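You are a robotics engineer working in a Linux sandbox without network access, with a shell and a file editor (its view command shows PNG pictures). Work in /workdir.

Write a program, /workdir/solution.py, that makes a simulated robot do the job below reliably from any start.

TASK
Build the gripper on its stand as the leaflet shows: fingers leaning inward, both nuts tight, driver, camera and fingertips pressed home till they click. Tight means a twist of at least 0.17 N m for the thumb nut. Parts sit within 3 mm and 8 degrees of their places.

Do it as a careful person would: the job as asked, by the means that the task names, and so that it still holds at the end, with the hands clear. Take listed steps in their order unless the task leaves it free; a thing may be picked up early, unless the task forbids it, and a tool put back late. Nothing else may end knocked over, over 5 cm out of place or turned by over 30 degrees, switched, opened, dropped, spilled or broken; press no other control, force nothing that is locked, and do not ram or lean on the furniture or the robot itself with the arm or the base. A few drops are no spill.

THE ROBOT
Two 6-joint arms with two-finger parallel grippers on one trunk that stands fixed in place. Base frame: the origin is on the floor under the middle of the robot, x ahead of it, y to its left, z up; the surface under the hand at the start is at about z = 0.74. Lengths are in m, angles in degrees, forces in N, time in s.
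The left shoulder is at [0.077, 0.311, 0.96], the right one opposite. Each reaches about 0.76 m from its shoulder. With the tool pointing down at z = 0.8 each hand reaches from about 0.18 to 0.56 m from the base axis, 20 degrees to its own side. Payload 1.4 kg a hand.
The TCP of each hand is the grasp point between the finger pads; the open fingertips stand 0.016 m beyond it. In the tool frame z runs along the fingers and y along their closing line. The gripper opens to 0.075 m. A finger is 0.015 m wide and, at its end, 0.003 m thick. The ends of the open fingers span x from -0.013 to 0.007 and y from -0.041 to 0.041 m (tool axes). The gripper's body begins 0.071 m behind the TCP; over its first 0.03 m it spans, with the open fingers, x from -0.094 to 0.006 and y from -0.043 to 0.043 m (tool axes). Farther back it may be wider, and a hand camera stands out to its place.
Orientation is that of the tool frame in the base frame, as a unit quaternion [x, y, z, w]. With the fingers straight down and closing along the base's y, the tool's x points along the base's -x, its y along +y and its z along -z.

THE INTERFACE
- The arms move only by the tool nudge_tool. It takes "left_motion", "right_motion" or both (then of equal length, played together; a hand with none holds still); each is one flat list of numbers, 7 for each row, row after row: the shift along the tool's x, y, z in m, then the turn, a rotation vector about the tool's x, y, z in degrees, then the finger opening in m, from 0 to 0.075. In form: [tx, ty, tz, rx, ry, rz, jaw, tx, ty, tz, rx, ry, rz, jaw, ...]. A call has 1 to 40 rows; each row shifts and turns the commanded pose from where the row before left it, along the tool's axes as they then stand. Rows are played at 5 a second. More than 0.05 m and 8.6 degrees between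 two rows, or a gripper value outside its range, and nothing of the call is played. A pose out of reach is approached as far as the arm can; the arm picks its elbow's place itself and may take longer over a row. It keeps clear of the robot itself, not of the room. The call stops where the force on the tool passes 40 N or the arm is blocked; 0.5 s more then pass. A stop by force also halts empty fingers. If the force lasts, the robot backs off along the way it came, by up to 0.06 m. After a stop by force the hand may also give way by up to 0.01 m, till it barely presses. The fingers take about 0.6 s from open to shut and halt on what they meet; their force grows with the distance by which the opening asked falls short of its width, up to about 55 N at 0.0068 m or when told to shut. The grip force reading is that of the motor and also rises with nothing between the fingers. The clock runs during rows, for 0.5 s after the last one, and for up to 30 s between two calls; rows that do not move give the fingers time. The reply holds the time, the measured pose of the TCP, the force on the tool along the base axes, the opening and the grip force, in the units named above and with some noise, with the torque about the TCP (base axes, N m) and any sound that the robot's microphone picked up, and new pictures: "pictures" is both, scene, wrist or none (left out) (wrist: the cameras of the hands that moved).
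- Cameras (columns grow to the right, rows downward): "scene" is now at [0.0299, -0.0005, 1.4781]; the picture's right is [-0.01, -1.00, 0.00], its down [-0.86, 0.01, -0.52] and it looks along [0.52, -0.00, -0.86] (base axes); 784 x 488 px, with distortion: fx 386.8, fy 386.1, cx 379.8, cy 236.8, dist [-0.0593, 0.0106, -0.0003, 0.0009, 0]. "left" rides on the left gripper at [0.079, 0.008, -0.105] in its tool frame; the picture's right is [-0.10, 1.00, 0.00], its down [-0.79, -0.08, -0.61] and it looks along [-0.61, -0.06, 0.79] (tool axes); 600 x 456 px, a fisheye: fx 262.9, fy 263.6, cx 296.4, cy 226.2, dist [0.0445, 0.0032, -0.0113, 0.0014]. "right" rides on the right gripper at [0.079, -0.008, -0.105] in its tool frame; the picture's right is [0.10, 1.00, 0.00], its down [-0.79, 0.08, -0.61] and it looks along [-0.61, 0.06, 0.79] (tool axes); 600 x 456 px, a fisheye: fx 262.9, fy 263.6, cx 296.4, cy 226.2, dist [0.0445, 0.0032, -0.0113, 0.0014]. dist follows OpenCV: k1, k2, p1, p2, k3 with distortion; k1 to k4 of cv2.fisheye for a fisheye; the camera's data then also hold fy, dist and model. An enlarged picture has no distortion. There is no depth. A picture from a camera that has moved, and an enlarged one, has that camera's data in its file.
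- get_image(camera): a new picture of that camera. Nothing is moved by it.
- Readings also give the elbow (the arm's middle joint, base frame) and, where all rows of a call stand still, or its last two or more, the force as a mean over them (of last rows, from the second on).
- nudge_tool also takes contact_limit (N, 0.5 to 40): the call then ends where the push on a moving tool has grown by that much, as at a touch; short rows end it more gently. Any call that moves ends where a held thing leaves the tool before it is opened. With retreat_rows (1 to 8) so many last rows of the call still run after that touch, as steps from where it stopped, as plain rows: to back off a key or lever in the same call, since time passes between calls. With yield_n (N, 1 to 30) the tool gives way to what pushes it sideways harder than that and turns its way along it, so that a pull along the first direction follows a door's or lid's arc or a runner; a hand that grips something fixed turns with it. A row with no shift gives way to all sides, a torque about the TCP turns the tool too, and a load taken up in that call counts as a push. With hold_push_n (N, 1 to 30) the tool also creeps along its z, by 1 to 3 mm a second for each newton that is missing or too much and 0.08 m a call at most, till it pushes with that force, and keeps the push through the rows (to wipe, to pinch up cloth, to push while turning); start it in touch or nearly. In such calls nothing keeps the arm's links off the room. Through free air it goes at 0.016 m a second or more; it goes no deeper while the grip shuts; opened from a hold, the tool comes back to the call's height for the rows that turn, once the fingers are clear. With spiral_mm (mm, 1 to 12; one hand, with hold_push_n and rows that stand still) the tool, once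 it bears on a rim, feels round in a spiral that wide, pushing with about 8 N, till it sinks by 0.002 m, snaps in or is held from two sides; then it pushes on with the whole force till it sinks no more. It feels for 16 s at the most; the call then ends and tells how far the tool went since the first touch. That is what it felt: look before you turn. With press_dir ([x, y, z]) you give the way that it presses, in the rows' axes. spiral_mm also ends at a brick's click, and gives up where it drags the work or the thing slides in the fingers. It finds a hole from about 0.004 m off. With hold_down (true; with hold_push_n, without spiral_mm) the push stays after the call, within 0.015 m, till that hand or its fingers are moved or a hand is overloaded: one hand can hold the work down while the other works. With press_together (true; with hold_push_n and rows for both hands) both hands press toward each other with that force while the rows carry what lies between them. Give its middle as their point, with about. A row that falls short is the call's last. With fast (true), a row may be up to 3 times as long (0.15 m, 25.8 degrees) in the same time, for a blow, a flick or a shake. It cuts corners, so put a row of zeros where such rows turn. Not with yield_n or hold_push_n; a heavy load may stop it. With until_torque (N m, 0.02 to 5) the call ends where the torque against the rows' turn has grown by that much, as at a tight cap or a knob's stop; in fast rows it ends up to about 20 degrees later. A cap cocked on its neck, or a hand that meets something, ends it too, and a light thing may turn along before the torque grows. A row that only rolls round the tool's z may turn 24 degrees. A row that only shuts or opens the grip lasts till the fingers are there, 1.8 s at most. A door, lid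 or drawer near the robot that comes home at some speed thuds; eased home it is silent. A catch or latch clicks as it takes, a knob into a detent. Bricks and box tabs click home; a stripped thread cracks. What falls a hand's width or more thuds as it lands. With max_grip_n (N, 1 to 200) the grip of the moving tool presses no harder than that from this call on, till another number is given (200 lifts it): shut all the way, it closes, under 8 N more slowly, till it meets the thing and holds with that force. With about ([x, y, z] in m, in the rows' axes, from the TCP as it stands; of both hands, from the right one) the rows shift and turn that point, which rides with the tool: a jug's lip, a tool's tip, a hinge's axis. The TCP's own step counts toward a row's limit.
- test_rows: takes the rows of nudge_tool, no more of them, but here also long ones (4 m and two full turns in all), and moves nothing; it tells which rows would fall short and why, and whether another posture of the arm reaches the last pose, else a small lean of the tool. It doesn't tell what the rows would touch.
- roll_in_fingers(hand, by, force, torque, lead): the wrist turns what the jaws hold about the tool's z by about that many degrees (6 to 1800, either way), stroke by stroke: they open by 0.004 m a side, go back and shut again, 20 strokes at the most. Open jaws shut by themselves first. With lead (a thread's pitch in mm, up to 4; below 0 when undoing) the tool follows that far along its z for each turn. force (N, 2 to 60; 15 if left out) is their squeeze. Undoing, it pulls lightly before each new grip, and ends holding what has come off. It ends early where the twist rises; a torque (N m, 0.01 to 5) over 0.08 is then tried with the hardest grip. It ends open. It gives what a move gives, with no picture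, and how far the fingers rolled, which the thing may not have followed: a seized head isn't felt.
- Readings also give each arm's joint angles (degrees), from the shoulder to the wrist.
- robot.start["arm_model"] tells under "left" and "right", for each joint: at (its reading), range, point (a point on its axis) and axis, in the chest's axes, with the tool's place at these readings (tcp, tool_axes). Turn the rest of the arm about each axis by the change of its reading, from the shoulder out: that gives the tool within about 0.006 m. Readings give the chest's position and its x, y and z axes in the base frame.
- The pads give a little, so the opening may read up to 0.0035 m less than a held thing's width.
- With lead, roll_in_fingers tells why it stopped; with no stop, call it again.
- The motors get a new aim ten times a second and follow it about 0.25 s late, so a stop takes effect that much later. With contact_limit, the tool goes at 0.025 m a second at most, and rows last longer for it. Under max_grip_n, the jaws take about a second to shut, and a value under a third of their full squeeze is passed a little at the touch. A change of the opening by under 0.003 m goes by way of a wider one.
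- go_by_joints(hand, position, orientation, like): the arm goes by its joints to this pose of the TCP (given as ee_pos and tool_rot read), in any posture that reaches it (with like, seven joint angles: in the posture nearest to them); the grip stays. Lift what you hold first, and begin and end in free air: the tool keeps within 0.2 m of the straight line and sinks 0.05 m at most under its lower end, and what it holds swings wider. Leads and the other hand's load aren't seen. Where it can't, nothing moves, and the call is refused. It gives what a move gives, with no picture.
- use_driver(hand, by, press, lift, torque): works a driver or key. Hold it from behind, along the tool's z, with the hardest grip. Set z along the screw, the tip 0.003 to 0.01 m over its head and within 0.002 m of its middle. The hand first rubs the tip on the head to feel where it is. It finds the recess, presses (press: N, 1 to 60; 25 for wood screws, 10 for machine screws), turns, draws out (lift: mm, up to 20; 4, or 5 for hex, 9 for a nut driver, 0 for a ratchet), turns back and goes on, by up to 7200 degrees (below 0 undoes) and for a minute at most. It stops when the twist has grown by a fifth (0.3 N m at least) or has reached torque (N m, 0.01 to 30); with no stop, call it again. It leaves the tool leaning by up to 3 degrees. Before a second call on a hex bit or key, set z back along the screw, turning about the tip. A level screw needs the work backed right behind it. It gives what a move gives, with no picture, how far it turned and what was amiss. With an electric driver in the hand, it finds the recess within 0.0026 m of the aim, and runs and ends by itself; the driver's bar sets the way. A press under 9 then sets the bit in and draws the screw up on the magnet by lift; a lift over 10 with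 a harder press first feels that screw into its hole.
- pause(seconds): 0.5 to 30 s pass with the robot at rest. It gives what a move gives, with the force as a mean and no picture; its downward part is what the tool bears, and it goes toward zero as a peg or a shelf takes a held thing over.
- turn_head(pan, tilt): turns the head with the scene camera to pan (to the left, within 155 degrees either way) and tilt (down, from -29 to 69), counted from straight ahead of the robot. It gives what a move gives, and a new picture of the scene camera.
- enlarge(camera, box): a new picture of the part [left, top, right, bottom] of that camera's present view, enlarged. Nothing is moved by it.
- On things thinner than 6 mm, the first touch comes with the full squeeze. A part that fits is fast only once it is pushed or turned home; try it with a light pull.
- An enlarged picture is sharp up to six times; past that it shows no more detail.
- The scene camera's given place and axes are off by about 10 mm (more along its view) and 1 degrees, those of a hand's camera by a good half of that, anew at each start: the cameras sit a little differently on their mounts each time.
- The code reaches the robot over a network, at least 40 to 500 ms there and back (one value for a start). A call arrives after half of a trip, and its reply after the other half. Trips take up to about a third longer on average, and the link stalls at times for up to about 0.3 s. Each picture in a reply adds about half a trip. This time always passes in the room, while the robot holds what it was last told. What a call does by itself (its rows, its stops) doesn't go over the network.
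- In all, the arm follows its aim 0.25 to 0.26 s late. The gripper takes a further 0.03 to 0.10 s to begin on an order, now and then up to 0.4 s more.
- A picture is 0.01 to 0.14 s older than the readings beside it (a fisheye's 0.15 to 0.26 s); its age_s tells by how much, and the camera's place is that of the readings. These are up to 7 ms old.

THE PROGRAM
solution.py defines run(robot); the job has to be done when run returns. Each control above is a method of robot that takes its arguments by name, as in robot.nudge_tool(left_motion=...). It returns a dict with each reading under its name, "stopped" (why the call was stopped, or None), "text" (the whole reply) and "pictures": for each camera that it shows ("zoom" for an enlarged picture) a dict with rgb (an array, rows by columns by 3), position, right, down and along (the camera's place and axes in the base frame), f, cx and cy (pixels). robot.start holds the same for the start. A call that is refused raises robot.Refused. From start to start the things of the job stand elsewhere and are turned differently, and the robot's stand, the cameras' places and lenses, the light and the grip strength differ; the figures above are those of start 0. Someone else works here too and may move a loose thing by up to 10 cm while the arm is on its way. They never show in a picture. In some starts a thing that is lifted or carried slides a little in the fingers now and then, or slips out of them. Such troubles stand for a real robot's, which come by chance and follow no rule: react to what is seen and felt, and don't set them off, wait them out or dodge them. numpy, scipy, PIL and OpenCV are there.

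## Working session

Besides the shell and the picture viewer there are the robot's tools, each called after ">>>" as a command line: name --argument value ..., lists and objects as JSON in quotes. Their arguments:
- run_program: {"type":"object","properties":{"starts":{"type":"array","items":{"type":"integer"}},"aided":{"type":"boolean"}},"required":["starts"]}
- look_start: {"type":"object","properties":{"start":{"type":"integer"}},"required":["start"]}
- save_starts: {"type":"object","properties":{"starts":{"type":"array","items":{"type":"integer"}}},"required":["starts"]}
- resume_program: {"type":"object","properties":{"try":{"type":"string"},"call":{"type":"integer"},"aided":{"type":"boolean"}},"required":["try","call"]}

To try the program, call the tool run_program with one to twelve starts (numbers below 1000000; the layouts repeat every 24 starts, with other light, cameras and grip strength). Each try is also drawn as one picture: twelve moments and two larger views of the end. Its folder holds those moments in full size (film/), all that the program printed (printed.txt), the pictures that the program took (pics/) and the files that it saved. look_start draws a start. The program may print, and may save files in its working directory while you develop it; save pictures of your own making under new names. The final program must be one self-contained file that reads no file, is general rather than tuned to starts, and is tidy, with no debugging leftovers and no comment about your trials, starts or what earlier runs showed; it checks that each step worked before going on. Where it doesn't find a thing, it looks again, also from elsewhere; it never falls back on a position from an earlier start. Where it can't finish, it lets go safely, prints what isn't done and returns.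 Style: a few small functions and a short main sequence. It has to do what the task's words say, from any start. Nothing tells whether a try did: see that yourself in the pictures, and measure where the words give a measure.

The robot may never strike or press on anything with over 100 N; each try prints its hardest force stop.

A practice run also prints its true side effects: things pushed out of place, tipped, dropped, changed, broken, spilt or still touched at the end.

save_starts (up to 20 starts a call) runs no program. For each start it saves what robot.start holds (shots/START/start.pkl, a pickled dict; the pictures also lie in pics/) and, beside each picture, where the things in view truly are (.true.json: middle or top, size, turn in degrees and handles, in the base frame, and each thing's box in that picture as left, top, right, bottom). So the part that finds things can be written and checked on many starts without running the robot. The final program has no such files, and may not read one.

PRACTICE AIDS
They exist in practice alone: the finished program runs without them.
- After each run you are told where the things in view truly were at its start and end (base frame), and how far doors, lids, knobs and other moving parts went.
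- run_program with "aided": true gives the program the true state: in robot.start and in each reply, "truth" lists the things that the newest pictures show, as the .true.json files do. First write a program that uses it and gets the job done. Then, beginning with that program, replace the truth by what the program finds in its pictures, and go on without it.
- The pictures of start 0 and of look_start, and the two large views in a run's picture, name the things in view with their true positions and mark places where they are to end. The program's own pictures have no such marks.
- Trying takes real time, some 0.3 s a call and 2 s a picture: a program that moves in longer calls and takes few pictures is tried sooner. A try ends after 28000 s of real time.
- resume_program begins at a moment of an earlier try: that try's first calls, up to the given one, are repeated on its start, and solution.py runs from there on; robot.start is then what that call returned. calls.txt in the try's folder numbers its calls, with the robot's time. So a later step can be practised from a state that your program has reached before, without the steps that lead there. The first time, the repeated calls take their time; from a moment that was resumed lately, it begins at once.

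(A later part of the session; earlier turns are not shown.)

```bash
cd /workdir && cat src/z_main.py src/i_work.py
```

```text
# ---------------------------------------------------------------- the job

# How far from the middle the sliders' posts go (mm).
SPREAD = 36.7
# Each part, the step whose part bears it (else the stand), its place on that (mm and degrees), and the heights (mm)
# at which it meets the rim and at which it has to be pressed or turned to go on.
STEPS = [("driver", None, (-37, 0, 25.6, 0), 9.3, 4.2), ("motor", None, (0, 0, 25.6, 0), 12.4, 0),
         ("channel", None, (0, 0, 70.1, 0), 35.8, 0), ("pinion", 1, (0, 0, 49.6, -9), 14.4, 0),
         ("slider", None, (SPREAD, 0, 75.2, 0), 10.5, 0), ("slider", None, (-SPREAD, 0, 75.2, 180), 10.5, 0),
         ("cover", None, (0, 0, 85.7, 0), 20.2, 0),
         ("nut", None, (66, 0, 93.6, 0), 12.3, 6.4), ("nut", None, (-66, 0, 93.6, 0), 12.3, 6.4),
         ("finger", 4, (0, 0, 21, 0), 14, 0), ("finger", 5, (0, 0, 21, 0), 14, 0),
         ("fingertip", 9, (-12, 0, 54.2, 0), 13.3, 4.2), ("fingertip", 10, (-12, 0, 54.2, 0), 13.3, 4.2),
         ("camera", None, (0, -46, 44, 0), 8.9, 4.2)]


def seat_of(step, stand, built):
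    kind, on, (x, y, z, yaw), entry, rest = step
    twin = built[-1] if kind == "slider" == built[-1].kind else None
    return Seat(kind, built[on] if on else stand, flat(x * MM, y * MM, z * MM, yaw), entry * MM, rest * MM, twin)


def back_off(bench):
    """Brings the hands clear, leaving a held part in its seat if it is there, else on the mat."""
    for arm in bench.arms:
        seat = arm.held and arm.held.seat
        if seat and (seat.holds(arm.load) or bench.home(seat)):
            leave(bench, arm, seat)
        if not arm.held and arm.jaw == 0:
            arm.play(arm.wait(1, arm.width + 0.012))
        if arm.tool[2, 3] < TABLE_Z + 0.2:
            arm.play(arm.shift(EZ * 0.045, 0.005))
        if arm.held:
            set_down(bench, arm)
        bench.park(arm)


def persist(action, bench, *arguments):
    """Does an action until it succeeds, beginning anew after each trouble, if it can in another way."""
    for arm in bench.arms:
        arm.target, arm.mishaps = None, []
    for attempt in range(8):
        try:
            if attempt:
                back_off(bench)
            return action(bench, *arguments)
        except (Trouble, bench.robot.Refused) as trouble:
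            reason = str(trouble)
            print("trouble:", reason)
            note("TROUBLE", trouble)  #DEV
            for arm in bench.arms:
                if arm.target is not None:
                    arm.mishaps.append(arm.target)
    raise Trouble(reason)


def look_over(bench, seat):
    """Makes sure of where and how the loose parts lie."""
    bench.survey()
    if seat.tried and seat.kind in bench.missing():
        bench.gauge()
        look_in_seat(bench, seat)
    if bench.missing():
        bench.look_round()
    for thing in [thing for thing in bench.things if thing.doubtful]:
        examine(bench, thing)


def make_room(bench, built):
    """Moves the loose parts that would be out of reach by the time of their turn."""
    planned = []
    for step in STEPS[len(built):]:
        seat = seat_of(step, bench.stand, built + planned)
        for thing in bench.loose(seat.kind):
            if planned and thing.on_mat and not thing.stays_in_reach:
                now = Move(source_site(bench, thing))
                if Move(source_site(bench, thing, planned)).cost > now.cost + RELAY_COST:
                    pick(bench, thing, now, seat)
                    set_down(bench, now.arm)
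        planned.append(Thing(seat.kind, seat.frame))
    for thing in bench.things:
        thing.stays_in_reach = True


def fetch(bench, seat):
    """Takes a part to its seat or sets it upright; where one grasp will not do, to a better place on the mat."""
    thing, move = choose(bench, seat)
    pick(bench, thing, move, seat)
    onward = Move(goal_site(bench, thing, seat, move.arm))
    if onward.cost >= Move(goal_site(bench, thing, seat)).cost + relay_cost(thing) + 1:
        thing.stops += 1
        set_down(bench, move.arm)
    elif thing.toppled:
        lay(bench, move.arm, onward.frame)
    else:
        move.arm.hold = move.arm.hold @ inv(onward.frame) @ seat.frame
        put(bench, move.arm, seat)


def fit(bench, seat, built):
    """Works on until a part is seen in its seat and, if it is to click, has clicked; gives the part.

    If the part that bears it has come off, that is fitted again first."""
    if seat.base not in bench.things:
        number = built.index(seat.base)
        built[number] = seat.base = fit(bench, seat.base.seat, built)
    look_over(bench, seat)
    make_room(bench, built)
    for _ in range(8):
        if bench.built("slider"):
            bench.gauge()
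        thing = min(bench.loose(seat.kind), key=lambda thing: norm((thing.frame - seat.frame)[:3, 3]), default=None)
        if not thing or not (seat.holds(thing.frame) or bench.home(seat)):
            fetch(bench, seat)
        elif seat.clicks and not bench.home(seat):
            move = move_in_place(bench, thing)
            grip(bench, thing, move, seat)
            move.arm.play(move.arm.glide(seat.tool(move.arm, 5 * MM)))
            leave(bench, move.arm, seat)
        else:
            if not seat.movable and seat.kind != "motor":
                thing.frame = shifted(seat.frame, EZ * seat.rest * (not seat.clicks))
            thing.loose, thing.seat = False, seat
            return thing
    raise Trouble(f"the {seat.kind} does not stay in its seat")


def centre_fingers(bench):
    """Moves the fingers along the channel until both stand in their places, and rights one that leans aside."""
    def short(finger):
        return SPREAD * MM - abs(apply(inv(bench.stand.frame) @ finger.frame, EZ * 0.01)[0])

    for attempt in range(6):
        bench.gauge()
        finger = max(bench.built("finger"), key=lambda thing: abs(short(thing)))
        if abs(short(finger)) < (1 + 0.1 * attempt) * MM:
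            finger = max(bench.built("finger"), key=lambda thing: abs(thing.frame[2, 1]))
            if abs(finger.frame[2, 1]) < (2.2 + 0.5 * attempt) * DEG:
                return
        shift_finger(bench, finger, short(finger))
    raise Trouble("the fingers do not stay in their places")


def build(bench, built):
    for step in STEPS[len(built):]:
        dev_save(len(built), bench, built)  #DEV
        seat = seat_of(step, bench.stand, built)
        bench.sounds.clear()
        thing = persist(fit, bench, seat, built)
        for _ in range(2 * (seat.kind == "nut")):
            persist(screw_down, bench, thing, seat)
        built.append(thing)


def run(robot):
    robot = Spy(robot)  #DEV
    bench, built = Bench(robot), []
    try:
        persist(Bench.get_bearings, bench)
        note("missing", bench.missing())  #DEV
        build(bench, built)
        dev_save(len(built), bench, built)  #DEV
        persist(centre_fingers, bench)
        print("The gripper is built.")
    except Trouble as trouble:
        print(f"Given up, as {trouble}. Not done:", *(f"{step[0]}," for step in STEPS[len(built):]), "centring.")
        note("NOT DONE", trouble)  #DEV
    try:
        persist(back_off, bench)
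    except Trouble as trouble:
        print(f"The hands are not clear, as {trouble}.")
    dev_end()  #DEV


# ---------------------------------------------------------------- taking parts and leaving them on the mat

RELAY_COST = 7.0
# How the jaws may meet a part on the mat: how far askew (degrees), how much wider than it (mm), and at what cost.
APPROACHES = np.array([(0, 16, 0), (0, 9, 5)] + [(s * skew, 16 + skew / 2, 0) for skew in (8, 16, 24, 32) for s in SIDES])


class Seat:
    """Where a part belongs. It meets the rim at the height entry, and slides in freely down to the height rest.

    A slider meshes with the pinion only as far from the middle as its twin is."""

    def __init__(self, kind, base, relative, entry=0.0, rest=0.0, twin=None):
        self.kind, self.base, self.relative, self.entry, self.rest, self.twin = kind, base, relative, entry, rest, twin
        self.clicks, self.movable = kind in ("driver", "fingertip", "camera"), kind in MOVABLE
        self.tried, self.bottomed = False, 0

    @property
    def frame(self):
        travel = (inv(self.base.frame) @ self.twin.frame + self.relative)[0, 3] if self.twin else 0.0
        return self.base.frame @ self.relative @ pose(EX * travel)

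    def tool(self, arm, height):
        return shifted(self.frame, self.frame[:3, 2] * height) @ inv(arm.hold)

    def height(self, frame):
        """How high a part in this pose is above the seat, at its highest corner."""
        corners = BODY[self.kind].corners
        return (apply(inv(self.frame) @ frame, corners) - corners)[:, 2].max()

    def aside(self, frame):
        off = twist(inv(self.frame) @ frame)
        turn = off[3:] * (0.4, 0.4, 0.8 * bool(PERIOD[self.kind]))
        return np.hypot(norm(off[:2]), norm(turn) * BODY[self.kind].radius)

    def holds(self, frame):
        """Whether a part in this pose is as far in as it slides by itself."""
        play = 3.2 if self.twin else 8 if self.movable else 2.5
        slack = 4 if self.kind == "finger" else 2.2
        return self.height(frame) < self.rest + slack * MM and self.aside(frame) < play * MM


def grasps_for(thing):
    """The grasps for a part as it lies, with the jaws' ends clear of the mat."""
    def lifted(grasp):
        lowest = apply(thing.frame @ grasp.tool, JAWS[0].filled[0].corners)[:, 2].min()
        return Grasp(shifted(grasp.tool, thing.frame[2, :3] * max(TABLE_Z + 2 * MM - lowest, 0)), grasp.width, grasp.cost)

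    if not thing.toppled:
        return GRASPS[thing.kind]
    grasps = [grasp for grasp in grasps_of(thing.kind, range(-180, 180, 6))
              if grasp.cost < 1.7 and (thing.frame @ grasp.tool)[2, 2] < -0.5]
    slopes = [abs((thing.frame @ grasp.tool)[2, 1]) for grasp in grasps]
    return [lifted(grasp) for grasp, slope in zip(grasps, slopes) if slope < min(slopes) + 0.1]


def source_site(bench, thing, planned=()):
    """The ways to take a part. On the mat the jaws may meet it askew, and turn it square as they shut."""
    turnable = thing.toppled or thing.on_mat and PERIOD[thing.kind] > 90
    skews, spares, costs = APPROACHES[:None if turnable else 2].T
    up, pivot = thing.frame[2, :3], GRASPS[thing.kind][0].point
    frames = [nudged(thing.frame, (0, 0, 0, *(up * skew * DEG)), pivot) for skew in skews]
    site = Site(bench.arms, grasps_for(thing), frames, bench.besides(thing) + list(planned), spares * MM, 0.045, 0.6)
    jamming = np.outer([grasp.width / 0.08 for grasp in site.grasps], abs(skews))
    swinging = np.outer([300 * norm(np.cross(up, grasp.point - pivot)) ** 2 for grasp in site.grasps], abs(skews))
    site.cost += costs + swinging + np.where(jamming > 7, np.inf, jamming)
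    return site


def free_poses(bench, body, turn):
    """Poses on the mat for a body that is turned so: in front of the stand or beside it, with room all round."""
    taken = ~bench.mat * np.uint8(1)
    for thing in bench.things:
        cv2.fillConvexPoly(taken, cv2.convexHull(cells_of(thing.corners)[:, ::-1]), 1)
    free, back = cv2.distanceTransform(1 - taken, cv2.DIST_L2, 5) * CELL, inv(bench.stand.frame)
    rests = [flat(0, 0, 0, yaw) @ resting(body, turn) for yaw in range(0, 360, 30)]
    frames = [shifted(rest, spot) for spot in GROUND[::16, ::16][free[::16, ::16] > 0.035]
              if spot[0] > 0.23 and apply(back, spot)[1] < 0.03 and norm(apply(back, spot)) < 0.5 for rest in rests]
    frames = [frame for frame in frames if free[tuple(cells_of(apply(frame, body.probes)).T)].min() > 0.022]
    if not frames:
        raise Trouble("there is no room on the mat")
    return frames


def some(frames, count):
    return np.random.default_rng(0).permutation(frames)[:count]


def goal_site(bench, thing, seat, holder=None):
    """Where a part goes next, in any grasp or in that of its holder: to its seat, or, if it has toppled, upright."""
    arms, grasps = held_grasp(holder) if holder else (bench.arms, grasps_for(thing))
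    if not thing.toppled:
        frames = [seat.frame @ turn for turn in symmetries(seat.kind)]
        return Site(arms, grasps, frames, bench.besides(thing), 0.006, seat.entry + 0.03, 3.5 if seat.kind == "fingertip" else 1)
    axes = np.unique([(thing.frame @ grasp.tool)[:3, 1].round(4) for grasp in grasps_for(thing)], axis=0)
    turns = [rot(axis * angle * DEG) @ thing.frame[:3, :3] for axis in axes for angle in (40, 70, 80, 90, 100)]
    least = min(map(tilt_of, turns))
    frames = some([frame for turn in turns if tilt_of(turn) < least + 31 for frame in free_poses(bench, thing.body, turn)], 1500)
    site = Site(arms, grasps, frames, bench.besides(thing), 0.016, 0.045, 0.6)
    site.cost += [(tilt_of(frame) - least) / 3 for frame in frames]
    return site


def held_grasp(arm):
    """The arm and its grasp, reckoned a little higher, as the part may drop the last of its way."""
    return [arm], [Grasp(inv(arm.hold) @ pose(-EZ * 1.5 * MM), arm.width + MM)]


def relay_cost(thing):
    """The cost of a stop on the mat, which grows with each stop that the part has made already."""
    return RELAY_COST * (1 + thing.toppled + thing.stops)


def choose(bench, seat):
    """The part to take next for a seat, and how: straight to its goal if that is easy enough."""
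    options = []
    for thing in bench.loose(seat.kind):
        source, goal = source_site(bench, thing), goal_site(bench, thing, seat)
        direct, first = Move(source, goal), Move(source)
        urge = 100 * (not thing.on_mat)
        options += [(direct.cost - urge, thing, direct),
                    (first.cost + Move(goal).cost + relay_cost(thing) - urge, thing, first)]
    cost, thing, move = min(options, key=lambda option: option[0], default=(np.inf, None, None))
    if np.isinf(cost):
        raise Trouble(f"no {seat.kind} is in sight and within reach")
    return thing, move


def examine(bench, thing):
    """Goes to see from close by how a part lies."""
    above = flat(*thing.middle[:2], thing.corners[:, 2].max())
    move = Move(Site(bench.arms, GRASPS["motor"], [above], bench.things, 0.035, 0.02))
    if np.isfinite(move.cost):
        move.arm.wait(0, move.opening)
        bench.travel(move.arm, move.frame @ move.grasp.tool)
        bench.identify(move.arm, thing)


def off_grasp(arm, tool):
    """The shift and turn from the tool to a pose, at the pads and in the tool's axes."""
    return twist(pose(-PAD) @ inv(arm.tool) @ tool @ pose(PAD))


def reach_for(bench, arm, thing, approach):
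    """Brings the open jaws round a part, to a pose in the part's frame."""
    above = (thing.corners - apply(thing.frame @ approach, PAD))[:, 2].max() + 0.012
    tool, view = bench.travel(arm, shifted(thing.frame @ approach, EZ * (above + 0.006)))
    seen = bench.refit(arm, view, thing) > 0.55 or not thing.loose
    seen = seen or bench.locate(arm, view, [thing]) and bench.refit(arm, view, thing) > 0.55
< truncated lines 326-333 >
...learance(arm, tool, arm.jaw, bench.besides(thing)) < 0:
            break
        view = bench.look(arm, arm.lower(tool, RUN_IN if attempt else max(above, RUN_IN)))
        seen = bench.refit(arm, view, thing) > 0.45 or not thing.on_mat
        note_off("pick 1", arm.tool @ inv(approach), thing.frame, arm)  #DEV
        touching = arm.force[2] > 15
        if seen and norm(off_grasp(arm, thing.frame @ approach)[:3] * (1, 0.7, 1)) < (2 + 0.4 * attempt) * MM:
            return arm.play(arm.shift(EZ * 2 * MM, MM) if touching else [])
        if touching and (arm.tool - tool)[2, 3] > 2.5 * MM:
            break
    raise Trouble(f"the hand does not get round the {thing.kind}")


def grip(bench, thing, move, seat):
    """Shuts the jaws on the part for a seat and finds how it sits in them."""
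    arm, grasp = move.arm, move.grasp
    note("=====", thing.kind, True, arm.hand, round(tilt_of(-grasp.tool)), grasp.point * 1000, grasp.width * 1000, move.cost, "skew", yaw_of(inv(thing.frame) @ move.frame))  #DEV
    approach = inv(thing.frame) @ move.frame @ grasp.tool
    arm.wait(0, move.opening)
    reach_for(bench, arm, thing, approach)
    arm.play(arm.wait(1, 0.0), "wrist", max_grip_n=200)
    squared = nudged(arm.tool, off_grasp(arm, thing.frame @ approach) * (1, 0, 1, 0, 1, 0), PAD) @ inv(grasp.tool)
    thing.frame = dragged(thing.frame, squared)
    view = View(arm.reply["pictures"][arm.hand])
    bench.locate(arm, view, [other for other in bench.landmarks(arm) if other is not thing])
    bench.refit(arm, view, thing)
    note("  hold", off_grasp(arm, thing.frame @ grasp.tool) * np.r_[[1000] * 3, [1 / DEG] * 3], (arm.width - grasp.width) * 1000)  #DEV
    if not -4 * MM < arm.width - grasp.width < (5.5 if thing.toppled else 2) * MM:
        arm.play(arm.wait(1, move.opening))
        raise Trouble(f"the grip missed the {thing.kind}")
    arm.hold = nudged(np.eye(4), off_grasp(arm, thing.frame @ grasp.tool) * (1, 1, 1, 0, 1, 0), PAD) @ inv(grasp.tool)
    arm.held, arm.hold_quality, thing.seat = thing, 1.0, seat
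    bench.things.remove(thing)


def pick(bench, thing, move, seat):
    grip(bench, thing, move, seat)
    move.arm.play(move.arm.shift(EZ * 0.045, 0.012))
    dev_drop(move.arm)  #DEV


def wide_opening(arm, things):
    """How far the jaws can open where they stand."""
    return next(arm.width + spare for spare in (0.03, 0.02, 0.014, 0.01, 0.007, 0.005)
                if spare < 0.006 or clearance(arm, arm.tool, arm.width + spare, things) > max(2 * MM, spare - 0.025))


def release(bench, arm, frame):
    """Lets go of the held part, which should be in this pose, and looks closely at it."""
    thing, arm.held, opening = arm.held, None, wide_opening(arm, bench.things)
    thing.frame = frame
    bench.things.append(thing)
    rise = thing.corners[:, 2].max() - arm.tool[2, 3] + 0.032
    arm.play(arm.wait(2, opening) + arm.shift(EZ * rise, 0.006) + arm.wait(2))
    return check_seat(bench, arm, thing)


def check_seat(bench, arm, thing):
    """Finds the pose of a part just below the hand; false if it is not there."""
    for lift in (MM, 5 * MM):
        view = bench.close_look(arm, thing.corners, max(0.012, 0.06 - thing.body.radius) + 2 * lift,
                                [other for other in bench.landmarks(arm) if other is not thing])
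        quality = bench.find_seat(arm, view, thing, lift)
        note_all(bench, arm, view)  #DEV
        if quality > SURE:
            break
    return quality > 0.5


def lay(bench, arm, frame):
    """Leaves the held part on the mat in this pose."""
    def tool(height):
        return shifted(frame, EZ * height) @ inv(arm.hold)

    thing, toppled = arm.held, arm.held.toppled
    note("! down", thing.kind, (frame[:2, 3] * 1000).round(), round(tilt_of(frame)))  #DEV
    arm.correct(bench.travel(arm, tool(0.014))[0])
    bench.inspect(arm, Seat(thing.kind, bench.stand, inv(bench.stand.frame) @ frame))
    for _ in range(3):
        bench.look(arm, arm.lower(tool(-MM)))
        if apply(arm.load, thing.body.corners)[:, 2].min() < TABLE_Z + MM:
            break
        arm.correct(tool(-MM), 0.8)
    if not release(bench, arm, dragged(frame, arm.load)) or toppled:
        bench.identify(arm, thing)
    else:
        thing.frame = dragged(frame, thing.frame)


def set_down(bench, arm):
    """Leaves the held part on a free spot of the mat, from which it is easy to bring to its goal."""
    thing = arm.held
    frames = some(free_poses(bench, thing.body, thing.frame[:3, :3] if thing.toppled else np.eye(3)), 1000)
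    lay(bench, arm, best_stop(Site(*held_grasp(arm), frames, bench.things, 0.016, 0.045, 0.6),
                              Site(bench.arms, grasps_for(thing), frames, bench.things, 0.016, 0.045, 0.6),
                              goal_site(bench, thing, thing.seat)))


# ---------------------------------------------------------------- putting parts in their seats

def hover(bench, arm, seat):
    """Brings the held part just above the rim of its seat."""
    for attempt in range(6):
        aim = seat.tool(arm, seat.entry + 3 * MM)
        arm.play(arm.lower(aim) + arm.wait(1))
        bench.inspect(arm, seat)
        arm.correct(aim, 0.85 if attempt == 0 else 0.55)
        note_off("put 1", arm.load, seat.frame, arm)  #DEV
        if seat.aside(arm.load) < (0.9 + 0.1 * attempt) * MM:
            return
    if seat.aside(arm.load) > 5 * MM:
        raise Trouble(f"the {seat.kind} does not come over its seat")


def sink(bench, arm, seat):
    """Lowers the held part into its seat step by step, shaking it where it catches; false if it stays caught."""
    aim, enough = seat.entry - 3.5 * MM, seat.entry - 3 * MM if seat.clicks else seat.rest + 1.5 * MM
    for _ in range(12):
        arm.play(arm.glide(seat.tool(arm, aim)) + arm.wait(1))
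        wanted = max(aim + 2.5 * MM, enough)
        if seat.height(arm.load) > wanted or aim > seat.entry - 4 * MM or aim < enough:
            bench.inspect(arm, seat)
        note_off("put 2", arm.load, seat.frame, arm)  #DEV
        for force, size in ((1.5, 0), (3, 0), (3, 1), (3, 2)) if seat.kind == "fingertip" else ((0, 2), (0, 3)):
            if seat.height(arm.load) > wanted:
                aim = seat.height(arm.load) - 3.5 * MM
                wanted = max(aim + 2.2 * MM, enough)
                arm.centre(seat.tool(arm, aim), (0.6, 0.6, 0))
                arm.play(arm.glide(seat.tool(arm, aim), force) + arm.wiggle(size * MM) + arm.wait(1))
                bench.inspect(arm, seat)
                note_off("put 3", arm.load, seat.frame, arm)  #DEV
        height = seat.height(arm.load)
        if height > wanted or height < enough:
            break
        aim = max(height - (10 * MM if height < seat.entry - 2 * MM else 5 * MM), seat.rest - 1.5 * MM)
    return seat.height(arm.load) < enough


def press(bench, arm, seat):
    """Presses the held part home, harder and harder until it clicks, then eases off without pulling.

    The hand is kept over the seat, as the part wedges if it drifts. What the load bends in the arm is not remembered."""
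    unloaded = arm.error, arm.doubt
    for force in (2, 5, 8, 11, 14, 17, 20, 23, 26):
        height = seat.height(arm.load)
        if height < -5 * MM:
            raise Trouble(f"nothing bears the {seat.kind}")
        aim = seat.tool(arm, max(height - 3 * MM, min(height, seat.rest) - MM) * seat.movable)
        arm.play(arm.glide(aim, force) + arm.wiggle(MM * (force > 18)) + arm.wait(4))
        note_off("put 5", arm.load, seat.frame, arm)  #DEV
        if bench.home(seat):
            break
        bench.inspect(arm, seat)
        note_off("put 4", arm.load, seat.frame, arm)  #DEV
        arm.centre(seat.tool(arm, seat.height(arm.load)), (0.7, 0.7, 0))
    else:
        seat.bottomed += seat.height(arm.load) < 1.5 * MM
    arm.error, arm.doubt = unloaded
    arm.play(arm.glide(seat.tool(arm, 0 if bench.home(seat) or seat.bottomed else seat.rest), 1 + force / 5))


def leave(bench, arm, seat):
    """Lets go of the part in its seat, pressing it home first if it is one that clicks."""
    if seat.clicks:
        press(bench, arm, seat)
    thing, level = arm.held, shifted(seat.frame, EZ * (0 if bench.home(seat) or seat.bottomed else seat.rest))
    found = release(bench, arm, shifted(level, (arm.load - level)[:3, 3] * (0.7, 0.7, 0) * seat.movable))
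    note_off("SEAT", thing.frame, seat.frame, arm)  #DEV
    if not found and not bench.home(seat):
        bench.forget(thing)
        raise Trouble(f"the {thing.kind} is not to be seen in its seat")


def put(bench, arm, seat):
    """Puts the held part in its seat."""
    seat.tried = True
    aim, _ = bench.travel(arm, seat.tool(arm, seat.entry + 0.012))
    bench.inspect(arm, seat)
    note_off("put 0", arm.load, seat.frame, arm)  #DEV
    arm.correct(aim)
    for _ in range(4):
        tool = seat.tool(arm, 1.5 * MM)
        if arm.solve(tool)[1] < 1 or clearance(arm, tool, arm.width + 0.005, bench.things) < 0:
            raise Trouble(f"the {seat.kind} cannot reach its seat as it is held")
        hover(bench, arm, seat)
        if sink(bench, arm, seat):
            return leave(bench, arm, seat)
        arm.play(arm.glide(seat.tool(arm, seat.entry + 3 * MM)))
    raise Trouble(f"the {seat.kind} does not go into its seat")


def move_in_place(bench, thing):
    """The best way to take hold of a part on the stand."""
    move = Move(Site(bench.arms, GRASPS[thing.kind], [thing.frame], bench.besides(thing), 0.012, 0.045))
    if np.isinf(move.cost):
        raise Trouble(f"no hand gets at the {thing.kind}")
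    return move


def look_in_seat(bench, seat):
    """Looks whether a missing part is in its seat already."""
    thing = Thing(seat.kind, shifted(seat.frame, EZ * seat.rest))
    move = move_in_place(bench, thing)
    move.arm.wait(0, min(move.opening + 0.02, OPEN))
    bench.things.append(thing)
    bench.travel(move.arm, shifted(thing.frame @ move.grasp.tool, EZ * 0.04))
    if not check_seat(bench, move.arm, thing):
        bench.forget(thing)


def shift_finger(bench, finger, by):
    """Takes hold of a finger and moves it outward with its slider."""
    move, outward = move_in_place(bench, finger), unit(finger.frame[:3, 0] * (1, 1, 0))
    arm, fixed = move.arm, [thing for thing in bench.landmarks(move.arm) if thing.kind not in MOVABLE]

    def place():
        bench.close_look(arm, finger.frame[:3, 3], 0.07, fixed)
        return apply(arm.tool @ inv(move.grasp.tool), EZ * 0.007) @ outward

    note("=====", "shift", True, arm.hand, round(tilt_of(-move.grasp.tool)), move.grasp.point * 1000, move.cost, by * 1000)  #DEV
    arm.wait(0, move.opening)
    reach_for(bench, arm, finger, move.grasp.tool)
    arm.play(arm.wait(2, 0.0), max_grip_n=200)
    aim = place() + by
    for _ in range(12):
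        arm.play(arm.shift(outward * (np.clip(by, -3 * MM, 3 * MM) + np.sign(by) * 0.8 * MM), 0.7 * MM) + arm.wait(2))
        by = aim - place()
        note("left to go", by * 1000, np.array(arm.reply[arm.hand + "_ft_force"]))  #DEV
        if abs(by) < 0.6 * MM or abs(by) > 12 * MM:
            break
    arm.play(arm.wait(2, wide_opening(arm, bench.besides(finger))) + arm.shift(EZ * 0.07, 0.008))


# ---------------------------------------------------------------- turning the nuts

LEAD, NUT_OPENING, TIGHT = 1.0 * MM, 0.036, 0.42


def nut_arc(bench, nut, seat):
    """The arm and the longest clockwise run of grasps round a nut that are in reach and clear of the other parts."""
    best = (0.0, None, None)
    for arm in bench.arms:
        for pitch in (10, 18, 25, 32, 39):
            grasps = np.array([grasp_at((0, 0, 12), yaw, pitch, 0, 0).tool for yaw in range(720, 0, -8)])
            joints, room = arm.solve(seat.frame @ grasps)
            room = np.minimum(room, arm.solve(shifted(seat.frame, EZ * 0.02) @ grasps)[1] + 1)
            gaps = np.tile([clearance(arm, tool, NUT_OPENING, bench.besides(nut)) if spare > 6 else 0
                            for tool, spare in zip(seat.frame @ grasps[:45], room)], 2)
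            for arc in (slice(first, first + count) for first in range(45) for count in range(3, 25)):
                if abs(np.diff(joints[arc], axis=0)).max() < 30 * DEG:
                    ease = (1 - pitch / 60) * min(room[arc].mean() / 12, 1) * np.clip(gaps[arc].min() / (4 * MM), 0, 1)
                    best = max(best, (ease * (len(gaps[arc]) - 2), arm, grasps[arc]), key=lambda item: item[0])
    if best[0] <= 0:
        raise Trouble("no hand can turn the nut")
    return best[1:]


def stroke(arm, tools, torque=None):
    """Turns a nut through these poses of the tool, and goes back with open jaws.

    Without a torque the grip is light, and slips once the nut is down. With one, true tells that the nut withstood it."""
    def rows(poses, count=1):
        joints = arm.solve(poses)[0] + arm.lag
        return arm.through([way for a, b in zip(joints, joints[1:]) for way in np.linspace(a, b, count + 1)[1:]])

    if torque:
        arm.play(arm.wait(1, 0.0), max_grip_n=200)
        if abs(arm.width - 23 * MM) > 2 * MM:
            raise Trouble("the grip missed the nut")
        tight = arm.play(rows(tools, 3) + arm.wait(1), until_torque=torque)
        note("TIGHT", tight, off_grasp(arm, tools[-1])[:3] * 1000, np.array(arm.reply[arm.hand + "_wrist_torque"]), yaw_of(arm.tool @ inv(tools[0])))  #DEV
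        arm.play(arm.wait(1, NUT_OPENING))
        if tight:
            return True
    else:
        arm.play(arm.wait(1, 0.0) + rows(tools) + arm.wait(1) + arm.wait(1, NUT_OPENING), max_grip_n=12)
    arm.centre(tools[-1], 0.25)
    arm.play(rows(tools[::-1]))
    arm.centre(tools[0], 0.25)
    return False


def screw_down(bench, nut, seat):
    """Runs a nut down, then turns it with the hardest grip until it withstands the twist, or slips even in that."""
    arm, grasps = nut_arc(bench, nut, seat)
    drop, forced = LEAD * (len(grasps) - 1) / 45, 0.0
    arm.wait(0, NUT_OPENING)
    arm.centre(bench.travel(arm, shifted(nut.frame @ grasps[0], EZ * RUN_IN))[0], 1.0)
    arm.play(arm.lower(nut.frame @ grasps[0]))
    for _ in range(12 + int(seat.rest / drop / 2)):
        if not check_seat(bench, arm, nut):
            raise Trouble("the nut is not to be seen on its stud")
        height = (nut.frame - seat.frame)[2, 3]
        nut.frame = shifted(seat.frame, EZ * max(height, 0))
        note("NUT", height * 1000, off_grasp(arm, nut.frame @ grasps[0])[:3] * 1000, arm.hand, tilt_of(-grasps[0]), len(grasps), true_yaw(nut))  #DEV
        light = int(np.clip((height - 0.25 * MM) / drop, 0, 6))
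        for _ in range(light):
            nut.frame = shifted(nut.frame, -EZ * drop)
            stroke(arm, nut.frame @ grasps)
        forced += drop * (not light)
        if height - light * drop < 2.5 * MM and stroke(arm, nut.frame @ grasps, TIGHT) or forced > 2.5 * LEAD:
            return arm.play(arm.shift(EZ * 0.03, 0.006))
    raise Trouble("the nut does not come tight")
```

```bash
cd /workdir && cat src/h_bench.py
```

```text
# ---------------------------------------------------------------- what the robot knows of the bench

# Postures of the left arm from which its camera overlooks the mat; in the first it is out of the way.
LOOKOUTS = [(78, 0, 8, 75, 0, 0), (45, 0, 8, 60, 0, 0), (5, 0, 8, 60, 0, 0), (-35, 0, 8, 60, 0, 0),
            (-25, 32, -35, 60, 0, 0), (0, 32, -35, 60, 0, 0), (30, 32, -35, 60, 0, 0)]
SURE = 0.6
GUESSES = np.random.default_rng(0).normal(size=(14, 6)) * np.linspace(1, 3, 14)[:, None]
MOVABLE = ("slider", "finger", "fingertip")

# How far off a part may be, usually and at worst: on the mat, in the grip, and in its seat.
ON_MAT = np.r_[3 * MM, 3 * MM, 0.01 * MM, 4 * DEG]
NEAR_MAT = np.r_[8 * MM, 8 * MM, 2.5 * MM, 4 * DEG]
FIRM_HOLD = np.r_[0.3 * MM, 0.2 * MM, 0.3 * MM, 0.2 * DEG, 0.3 * DEG, 0.2 * DEG]
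SLID_HOLD = np.r_[3 * MM, 0.6 * MM, 3 * MM, 0.8 * DEG, 10 * DEG, 0.8 * DEG]
PLAY_IN_SEAT = np.r_[0.6 * MM, 0.3 * MM, 0.05 * MM, 0.5 * DEG, 0.5 * DEG, 0.5 * DEG]
MOVED_IN_SEAT = np.r_[3 * MM, 0.6 * MM, 0.1 * MM, 1.5 * DEG, 1.5 * DEG, 1.5 * DEG]


class Bench:
    def __init__(self, robot):
        self.robot, self.sounds = robot, []
        self.arms = [Arm(robot, hand, self.sounds) for hand in HANDS]
        self.lenses = {name: View(picture) for name, picture in robot.start["pictures"].items()}
        self.things, self.stand, self.head_error, self.leaflet_quality = [], None, np.eye(4), 0.5
        self.mat, self.untouched = np.zeros(GROUND.shape[:2], bool), True

    def missing(self):
        known = [thing.kind for thing in self.things] + [arm.held.kind for arm in self.arms if arm.held]
        return [kind for kind in KIT if known.count(kind) < KIT[kind]]

    def besides(self, thing):
        return [other for other in self.things if other is not thing]

    def loose(self, kind):
        return [thing for thing in self.things if thing.loose and thing.kind == kind]

    def forget(self, thing):
        if thing.loose:
            self.things.remove(thing)

    def home(self, seat):
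        """Whether a catch holds the part: its click was the last sound, or two hard presses found the part right down."""
        return seat.clicks and (self.sounds[-1:] == ["snap"] or seat.bottomed > 1)

    def zoom(self, name, camera, points, margin):
        """An enlarged picture of these points, with a margin (m) round them."""
        lens, points = self.lenses[name], apply(inv(camera), np.atleast_2d(points))
        pixels, size = lens.project(points), np.array([lens.width, lens.height])
        shape = size / lens.width if name == "scene" else np.ones(2)
        wide = (np.ptp(pixels, axis=0) + 2 * margin * lens.focal / norm(points.mean(0))) / shape
        span = shape * np.clip(wide.max(), lens.width / (6 if name == "scene" else 3.3), (size / shape).min() - 2)
        corner = np.clip((pixels.min(0) + pixels.max(0) - span) / 2, 0, size - span)
        reply = self.robot.enlarge(camera=name, box=[int(value) for value in (*corner, *(corner + span))])
        return View(reply["pictures"]["zoom"])

    def find_stand(self, view):
        """Finds the stand, and by it the true height and tilt of the head's camera."""
        for spot in TopView(view, view.told).spots("stand", [])[:5]:
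            rough = recognise(view, view.told, "stand", spot, [])
            frame = rough.frame
            if rough.quality > 0.4:
                near = self.zoom("scene", view.told, apply(frame, BODY["stand"].corners), 0.015)
                fit = Fit([near], lambda x: [[(BODY["stand"], inv(view.told) @ nudged(frame, x), True)]],
                          [0.02] * 3 + [2 * DEG] * 3, 18, 12)
                note("stand", rough.quality, fit.quality)  #DEV
                if fit.quality > SURE:
                    camera = level(view.told, nudged(frame, fit.x))
                    frame = camera @ inv(view.told) @ nudged(frame, fit.x)
                    self.stand = Thing("stand", flat(*frame[:2, 3], TABLE_Z, yaw_of(frame)))
                    self.things, self.head_error = [self.stand], inv(view.told) @ camera
                    return

    def find_leaflet(self, view, camera):
        """Finds the leaflet, which stands behind the stand and must not be touched."""
        yaws = [yaw_of(self.stand.frame) + turn for turn in range(-9, 10, 3)]
        for x in np.arange(-0.24, 0.25, 0.06):
            fit = recognise(view, camera, "leaflet", apply(self.stand.frame, (x, 0.27, 0.1)), [], yaws=yaws)
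            if fit.quality > self.leaflet_quality:
                self.things = [thing for thing in self.things if thing.kind != "leaflet"] + [Thing("leaflet", fit.frame)]
                self.leaflet_quality = fit.quality
        note("leaflet", self.leaflet_quality, [t.middle * 1000 for t in self.things if t.kind == "leaflet"])  #DEV

    def search(self, name, view, camera, hiding=()):
        """Looks for the missing parts in one picture, and forgets parts whose places it shows bare."""
        top = TopView(view, camera)
        self.mat |= top.mat
        for thing in [thing for thing in self.things if thing.loose and thing.on_mat]:
            place = (sample(view.cover(scene_of([thing], camera)), top.pixels) > 0) & top.inside
            if place.sum() > 30 and (np.linalg.norm(top.colour[place], axis=1) < 0.16).mean() > 0.75:
                note("gone", thing.kind)  #DEV
                self.things.remove(thing)
        for kind in self.missing():
            for spot in top.spots(kind, scene_of(self.things, camera) + list(hiding))[:KIT[kind] + 2]:
                if kind in self.missing() and all(norm((t.middle - spot)[:2]) > 0.012 for t in self.things):
                    near = self.zoom(name, camera, spot, 1.2 * BODY[kind].radius + 0.02)
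                    fit = (recognise if self.untouched else recognise_fallen)(
                        near, camera, kind, spot, scene_of(self.things, camera) + list(hiding))
                    note("search", name, kind, spot * 1000, fit.quality, tilt_of(fit.frame))  #DEV
                    if fit.quality > SURE:
                        self.things.append(Thing(kind, fit.frame, not self.untouched))

    def survey(self, pan=0):
        """Looks over the bench with the head; gives its camera's true pose."""
        view = View(self.robot.turn_head(pan=pan, tilt=60)["pictures"]["scene"])
        if self.stand is None:
            self.find_stand(view)
        else:
            fit = Fit([view], lambda x: [scene_of(self.things, view.told @ nudged(self.head_error, x))],
                      [0.01] * 3 + [0.7 * DEG] * 3, 5, 12)
            self.head_error = nudged(self.head_error, fit.x * (fit.quality > 0.5))
        camera = view.told @ self.head_error
        if self.stand is not None:
            if self.leaflet_quality < 0.8:
                self.find_leaflet(view, camera)
            if not self.built("bin"):
                self.things += [Thing("bin", pose(), body=body) for body in TopView(view, camera).bins()]
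            self.search("scene", view, camera)
        return camera

    def built(self, *kinds):
        return [thing for thing in self.things if not thing.loose and thing.kind in kinds]

    def stack(self, thing, frame):
        """The poses of a part in this pose and of the parts that are built onto it."""
        frames = {thing: frame}
        for other in self.built(*KIT):
            if other.seat.base is thing:
                frames.update(self.stack(other, frame @ other.seat.relative))
        return frames

    def find_slider(self, view, camera, slider):
        """Corrects the poses of a slider and of the parts on it, which move along the channel together."""
        def frames(x):
            return self.stack(slider, nudged(self.stand.frame @ slider.seat.relative, x, EZ * 0.028))

        def layout(x):
            return [[(thing.body, inv(camera) @ frame, True) for thing, frame in frames(x).items()] + hiding]

        def fitted(starts):
            return max((Fit([view], layout, MOVED_IN_SEAT, 4, start=start) for start in starts), key=lambda fit: fit.support)

        hiding = scene_of([thing for thing in self.things if thing not in frames(np.zeros(6))], camera, False)
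        best = fitted([(shift * MM, 0, 0, 0, lean * DEG, 0) for shift in np.arange(-9, 10, 1.5) for lean in (0, -3)])
        if best.quality < 0.7:
            best = fitted([best.x] + [(shift * MM, 0, 0, roll * DEG, -2 * DEG, 0)
                                      for shift in np.arange(-9, 10, 1.5) for roll in (-3.5, -2, 2, 3.5)])
        note("  gauge", best.quality, best.support, best.x[:3] * 1000, best.x[3:6] / DEG)  #DEV
        if best.support > 22:
            for thing, frame in frames(best.x).items():
                thing.frame = frame

    def gauge(self):
        """Measures with the head where the sliders have got to."""
        for arm in self.arms:
            self.park(arm)
        camera, fixed = self.survey(), self.built("stand", *set(KIT).difference(MOVABLE))
        hiding = scene_of([thing for thing in self.things if thing not in fixed], camera, False)
        view = self.zoom("scene", camera, apply(self.stand.frame, EZ * 0.09), 0.08)
        fit = Fit([view], lambda x: [scene_of(fixed, nudged(camera, x)) + hiding], [0.005] * 3 + [0.3 * DEG] * 3, 6, 15)
        for slider in self.built("slider") if fit.quality > 0.45 else ():
            self.find_slider(view, nudged(camera, fit.x), slider)
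        note_riders(self, view, nudged(camera, fit.x), fit.quality)  #DEV

    def find_mount(self, arm, view):
        """Finds how the hand's camera sits, from the outlines of the fingers."""
        def layout(x):
            return [hand_scene(inv(nudged(MOUNT[arm.hand], x)), arm.width, True)]

        scene = layout(np.zeros(6))[0]
        shifts = np.mgrid[-11:12, -11:12, -20:21:2].reshape(3, -1).T * MM
        scores = Trace(view, scene).scores(scene, shifts)
        fit = best_of(Fit([view], layout, [0.004, 0.004, 0.007] + [0.2 * DEG] * 3, 4, start=(*shifts[k], 0, 0, 0))
                      for k in np.argsort(-scores)[:3])
        note("mount", arm.hand, fit.x[:3] * 1000, fit.x[3:] / DEG, fit.quality)  #DEV
        if fit.quality > arm.mount_quality:
            arm.mount, arm.mount_quality = nudged(MOUNT[arm.hand], fit.x), fit.quality

    def landmarks(self, arm):
        things = [thing for thing in self.things if thing.kind not in ("leaflet", "bin")]
        things.sort(key=lambda thing: thing.loose * norm(thing.middle - arm.tool[:3, 3] + 0.05 * EZ))
        return things[:sum(not thing.loose for thing in things) + 8]

    def locate(self, arm, view, things=None):
        """Finds where the hand truly is from a picture of its camera; false if the picture does not tell."""
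        camera, root, own, things = arm.camera, arm.camera_doubt(), arm.own_scene(), things or self.landmarks(arm)
        blur = view.focal[0] * (norm(root[3:5]) + norm(root[:2]) / 0.25) / 1.5

        def layout(x):
            return [scene_of(things, nudged(camera, root @ x)) + own]

        best = Fit([view], layout, np.ones(6), np.clip(blur, 5, 12), np.clip(2.5 * blur, 8, 50))
        for start in GUESSES:
            if best.quality < SURE:
                best = best_of([best, Fit([view], layout, np.full(6, 2.0), 12, 40, start)])
        note_fix(arm, view, layout, best, root, camera)  #DEV
        if best.quality > 0.47:
            arm.learn(nudged(camera, root @ best.x), root @ best.spread @ root.T)
        return best.quality > 0.47

    def look(self, arm, rows):
        """Plays the rows, takes a picture with the hand's camera and finds the hand's place by it."""
        arm.play(rows + arm.wait(1), "wrist")
        view = View(arm.reply["pictures"][arm.hand])
        if arm.mount_quality < 0.8 and not arm.held:
            self.find_mount(arm, view)
        self.locate(arm, view)
        return view

    def hiding(self, arm, things):
        """All but these things, as they stand in the way of the hand's camera."""
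        return scene_of([thing for thing in self.things if thing not in things], arm.camera, False) + arm.own_scene()

    def refit(self, arm, view, thing):
        """Corrects the place of a thing on the mat from the hand's picture; gives how well it fits."""
        back, hiding = inv(arm.camera), self.hiding(arm, [thing])

        def fitted(doubt, sweep):
            return fit_part(view, thing.body, lambda x: back @ slid(thing.frame, x), hiding, doubt, sweep)

        fit = best_of([fitted(ON_MAT, 0), fitted(ON_MAT, 8)])
        if fit.quality < 0.75:
            fit = better(fit, fitted(NEAR_MAT, 8))
        note("refit", thing.kind, fit.x[:3] * 1000, yaw_of(inv(thing.frame) @ arm.camera @ fit.frame), fit.x[-1] * 100, fit.quality, fit.support)  #DEV
        if fit.quality > 0.5:
            thing.frame = arm.camera @ fit.frame
        return fit.quality

    def find_hold(self, arm, view):
        """Finds how the held part sits between the fingers; the search is wider if it seems to have slid."""
        back, hiding = inv(arm.mount), self.hiding(arm, [])[:-1]

        def fitted(doubt, sweep=0, tilt=0):
            return fit_part(view, arm.held.body, lambda x: nudged(back, x, PAD) @ arm.hold, hiding, doubt, sweep,
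                            (0, 0, 0, 0, tilt * DEG, 0))

        best = fitted(FIRM_HOLD)
        note("  held firm", best.quality, best.x[:3] * 1000, best.x[3:6] / DEG, best.x[-1] * 100, best.support)  #DEV
        if best.quality < min(0.85, arm.hold_quality - 0.04):
            best = best_of([best, fitted(FIRM_HOLD, 3)])
            for tilt in (0, 2.5, -2.5, 6, -6, 11, -11, 19, -19):
                if best.quality < 0.8:
                    best = better(best, fitted(SLID_HOLD, 9, tilt))
            note("  held wide", best.quality, best.x[:3] * 1000, best.x[3:6] / DEG, best.x[-1] * 100, best.support)  #DEV
        arm.hold_quality = best.quality if best.quality > 0.5 else 1.0
        if best.quality > 0.45:
            arm.hold = arm.mount @ best.frame

    def close_look(self, arm, points, margin, things):
        """An enlarged picture from the hand, whose place is corrected by these things in it."""
        camera, root, view = arm.camera, arm.camera_doubt(), self.zoom(arm.hand, arm.camera, points, margin)
        hiding, scale = self.hiding(arm, things), view.focal[0] * MM / 0.16

        def layout(x):
            return [scene_of(things, nudged(camera, root @ x)) + hiding]

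        fit = best_of(Fit([view], layout, np.ones(6), reach * scale, sweep * scale) for reach, sweep in ((1.5, 0), (1, 4)))
        for start in GUESSES[:10]:
            if fit.quality < 0.5:
                fit = better(fit, Fit([view], layout, np.full(6, 2.0), 2 * scale, 7 * scale, start))
        note_fix(arm, view, layout, fit, root, camera)  #DEV
        if fit.quality > 0.45:
            arm.learn(nudged(camera, root @ fit.x), root @ fit.spread @ root.T)
        return view

    def find_seat(self, arm, view, thing, lift=0.0):
        """Corrects the pose of a part on the stand, whose height is unsure by lift; gives how well it fits."""
        back, hiding = inv(arm.camera), self.hiding(arm, [thing])

        def fitted(doubt, sweep=0, tilt=0):
            return fit_part(view, thing.body, lambda x: back @ nudged(thing.frame, x), hiding,
                            doubt + np.eye(6)[2] * lift, sweep, (0, 0, 0, 0, tilt * DEG, 0))

        best = best_of([fitted(PLAY_IN_SEAT), fitted(PLAY_IN_SEAT, 5)])
        for tilt in (0, -2.5, 2.5, -5, 5, -8, 8):
            if best.quality < 0.75:
                best = better(best, fitted(MOVED_IN_SEAT, 8 + 2 * lift / MM, tilt))
        note("  seat", thing.kind, best.quality, best.x[:3] * 1000, best.x[3:6] / DEG, best.x[-1] * 100, best.support)  #DEV
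        if best.quality > 0.5 and (thing.loose or best.support > 20):
            thing.frame = arm.camera @ best.frame
        return best.quality

    def identify(self, arm, thing):
        """Finds from close by how a part lies on the mat, or forgets it."""
        view = self.close_look(arm, thing.middle, thing.body.radius + 0.035,
                               [other for other in self.landmarks(arm) if other is not thing])
        fit = recognise_fallen(view, arm.camera, thing.kind, thing.middle, self.hiding(arm, [thing]))
        thing.frame, thing.doubtful, thing.stays_in_reach = fit.frame, False, False
        quality = fit.quality if fit.quality > 0.7 else max(fit.quality, self.refit(arm, view, thing))
        note("! identify", thing.kind, quality, thing.middle * 1000, thing.frame[2, :3], true_pose(thing))  #DEV
        note_all(self, arm, view)  #DEV
        if quality < 0.53:
            self.forget(thing)

    def inspect(self, arm, seat):
        """A close look at the held part, at its seat and at the part that the seat moves with.

        A finger is not followed while its tip touches it, as the hand would lever it off its post."""
        body, bearer = arm.held.body, seat.twin or (None if seat.base is self.stand else seat.base)
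        points = np.vstack([apply(frame, body.corners) for frame in (seat.frame, arm.tool @ arm.hold)])
        view = self.close_look(arm, points, max(0.012, 0.06 - body.radius),
                               [thing for thing in self.landmarks(arm) if thing is not bearer])
        self.find_hold(arm, view)
        if bearer and seat.height(arm.load) > seat.entry + (0.5 if seat.clicks else -2) * MM:
            if 0 < self.find_seat(arm, view, bearer) < 0.47 and bearer.kind == "finger":
                self.things.remove(bearer)
                raise Trouble("the finger is not to be seen in its seat")
        note_all(self, arm, view)  #DEV

    def get_bearings(self):
        """Finds the stand, the parts and the hands' true places."""
        for arm in self.arms:
            self.find_mount(arm, self.lenses[arm.hand])
            self.park(arm)
        for pan in (0, 30, -30, 0):
            if self.stand is None:
                self.survey(pan)
        if self.stand is None:
            raise Trouble("the stand is not in sight")
        offsets = []
        for arm in self.arms:
            parked = arm.reply
            arm.take(self.robot.start)
            if self.locate(arm, self.lenses[arm.hand]):
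                offsets.append((arm.tool - arm.reading)[:3, 3] * (1, 1, 0))
            arm.take(parked)
        for arm in self.arms:
            arm.base = np.mean(offsets or [arm.base], 0)
        if self.missing():
            self.look_round()
        self.untouched = False

    def look_round(self, kinds=KIT):
        """Looks for missing parts of these kinds: with the head, then with each hand from several places."""
        def lacking():
            return set(kinds) & set(self.missing())

        for arm in self.arms:
            self.park(arm)
        for pan in (0, 35, -35):
            if lacking():
                self.survey(pan)
        for arm in sorted(self.arms, key=lambda arm: norm(ARM_BASE[arm.hand] - self.stand.middle)):
            for posture in LOOKOUTS:
                if lacking():
                    self.park(arm, posture)
                    self.search(arm.hand, self.look(arm, arm.wait(1)), arm.camera, arm.own_scene())
            self.park(arm)

    def way_rows(self, arm, joints):
        arm.anchor()
        return arm.through(find_way(arm, joints, self.things)[1:])

    def park(self, arm, posture=LOOKOUTS[0]):
        joints = np.radians(posture) * np.r_[np.sign(ARM_BASE[arm.hand][1]), [1] * 5]
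        if abs(arm.joints - joints).max() > 4 * DEG and gap_at(arm, joints, self.things) > 0.02:
            arm.play(self.way_rows(arm, joints))

    def travel(self, arm, tool):
        """Brings the hand to the first roomy pose above this one, with the other arm out of its way, and looks."""
        for other in self.arms:
            if other is not arm:
                self.park(other)
            other.target = tool if other is arm else None
        joints = arm.solve(tool)[0]
        if arm.blur(joints) > 6 * MM:
            self.look(arm, self.way_rows(arm, raised(arm, joints, max(tool[2, 3] + 0.05, TABLE_Z + 0.17), -0.02)))
        tools = np.array([shifted(tool, EZ * up) for up in np.arange(0, 0.07, 0.01)])
        gaps = [min(gap_at(arm, joints, self.things), 0.012) if room > 2 else -1 for joints, room in zip(*arm.solve(tools))]
        tool = tools[np.argmax(gaps - 0.02 * tools[:, 2, 3])]
        arm.lag = np.zeros(6)
        rows = self.way_rows(arm, arm.solve(shifted(tool, EZ * RUN_IN))[0])
        return tool, self.look(arm, rows + arm.lower(tool))
```

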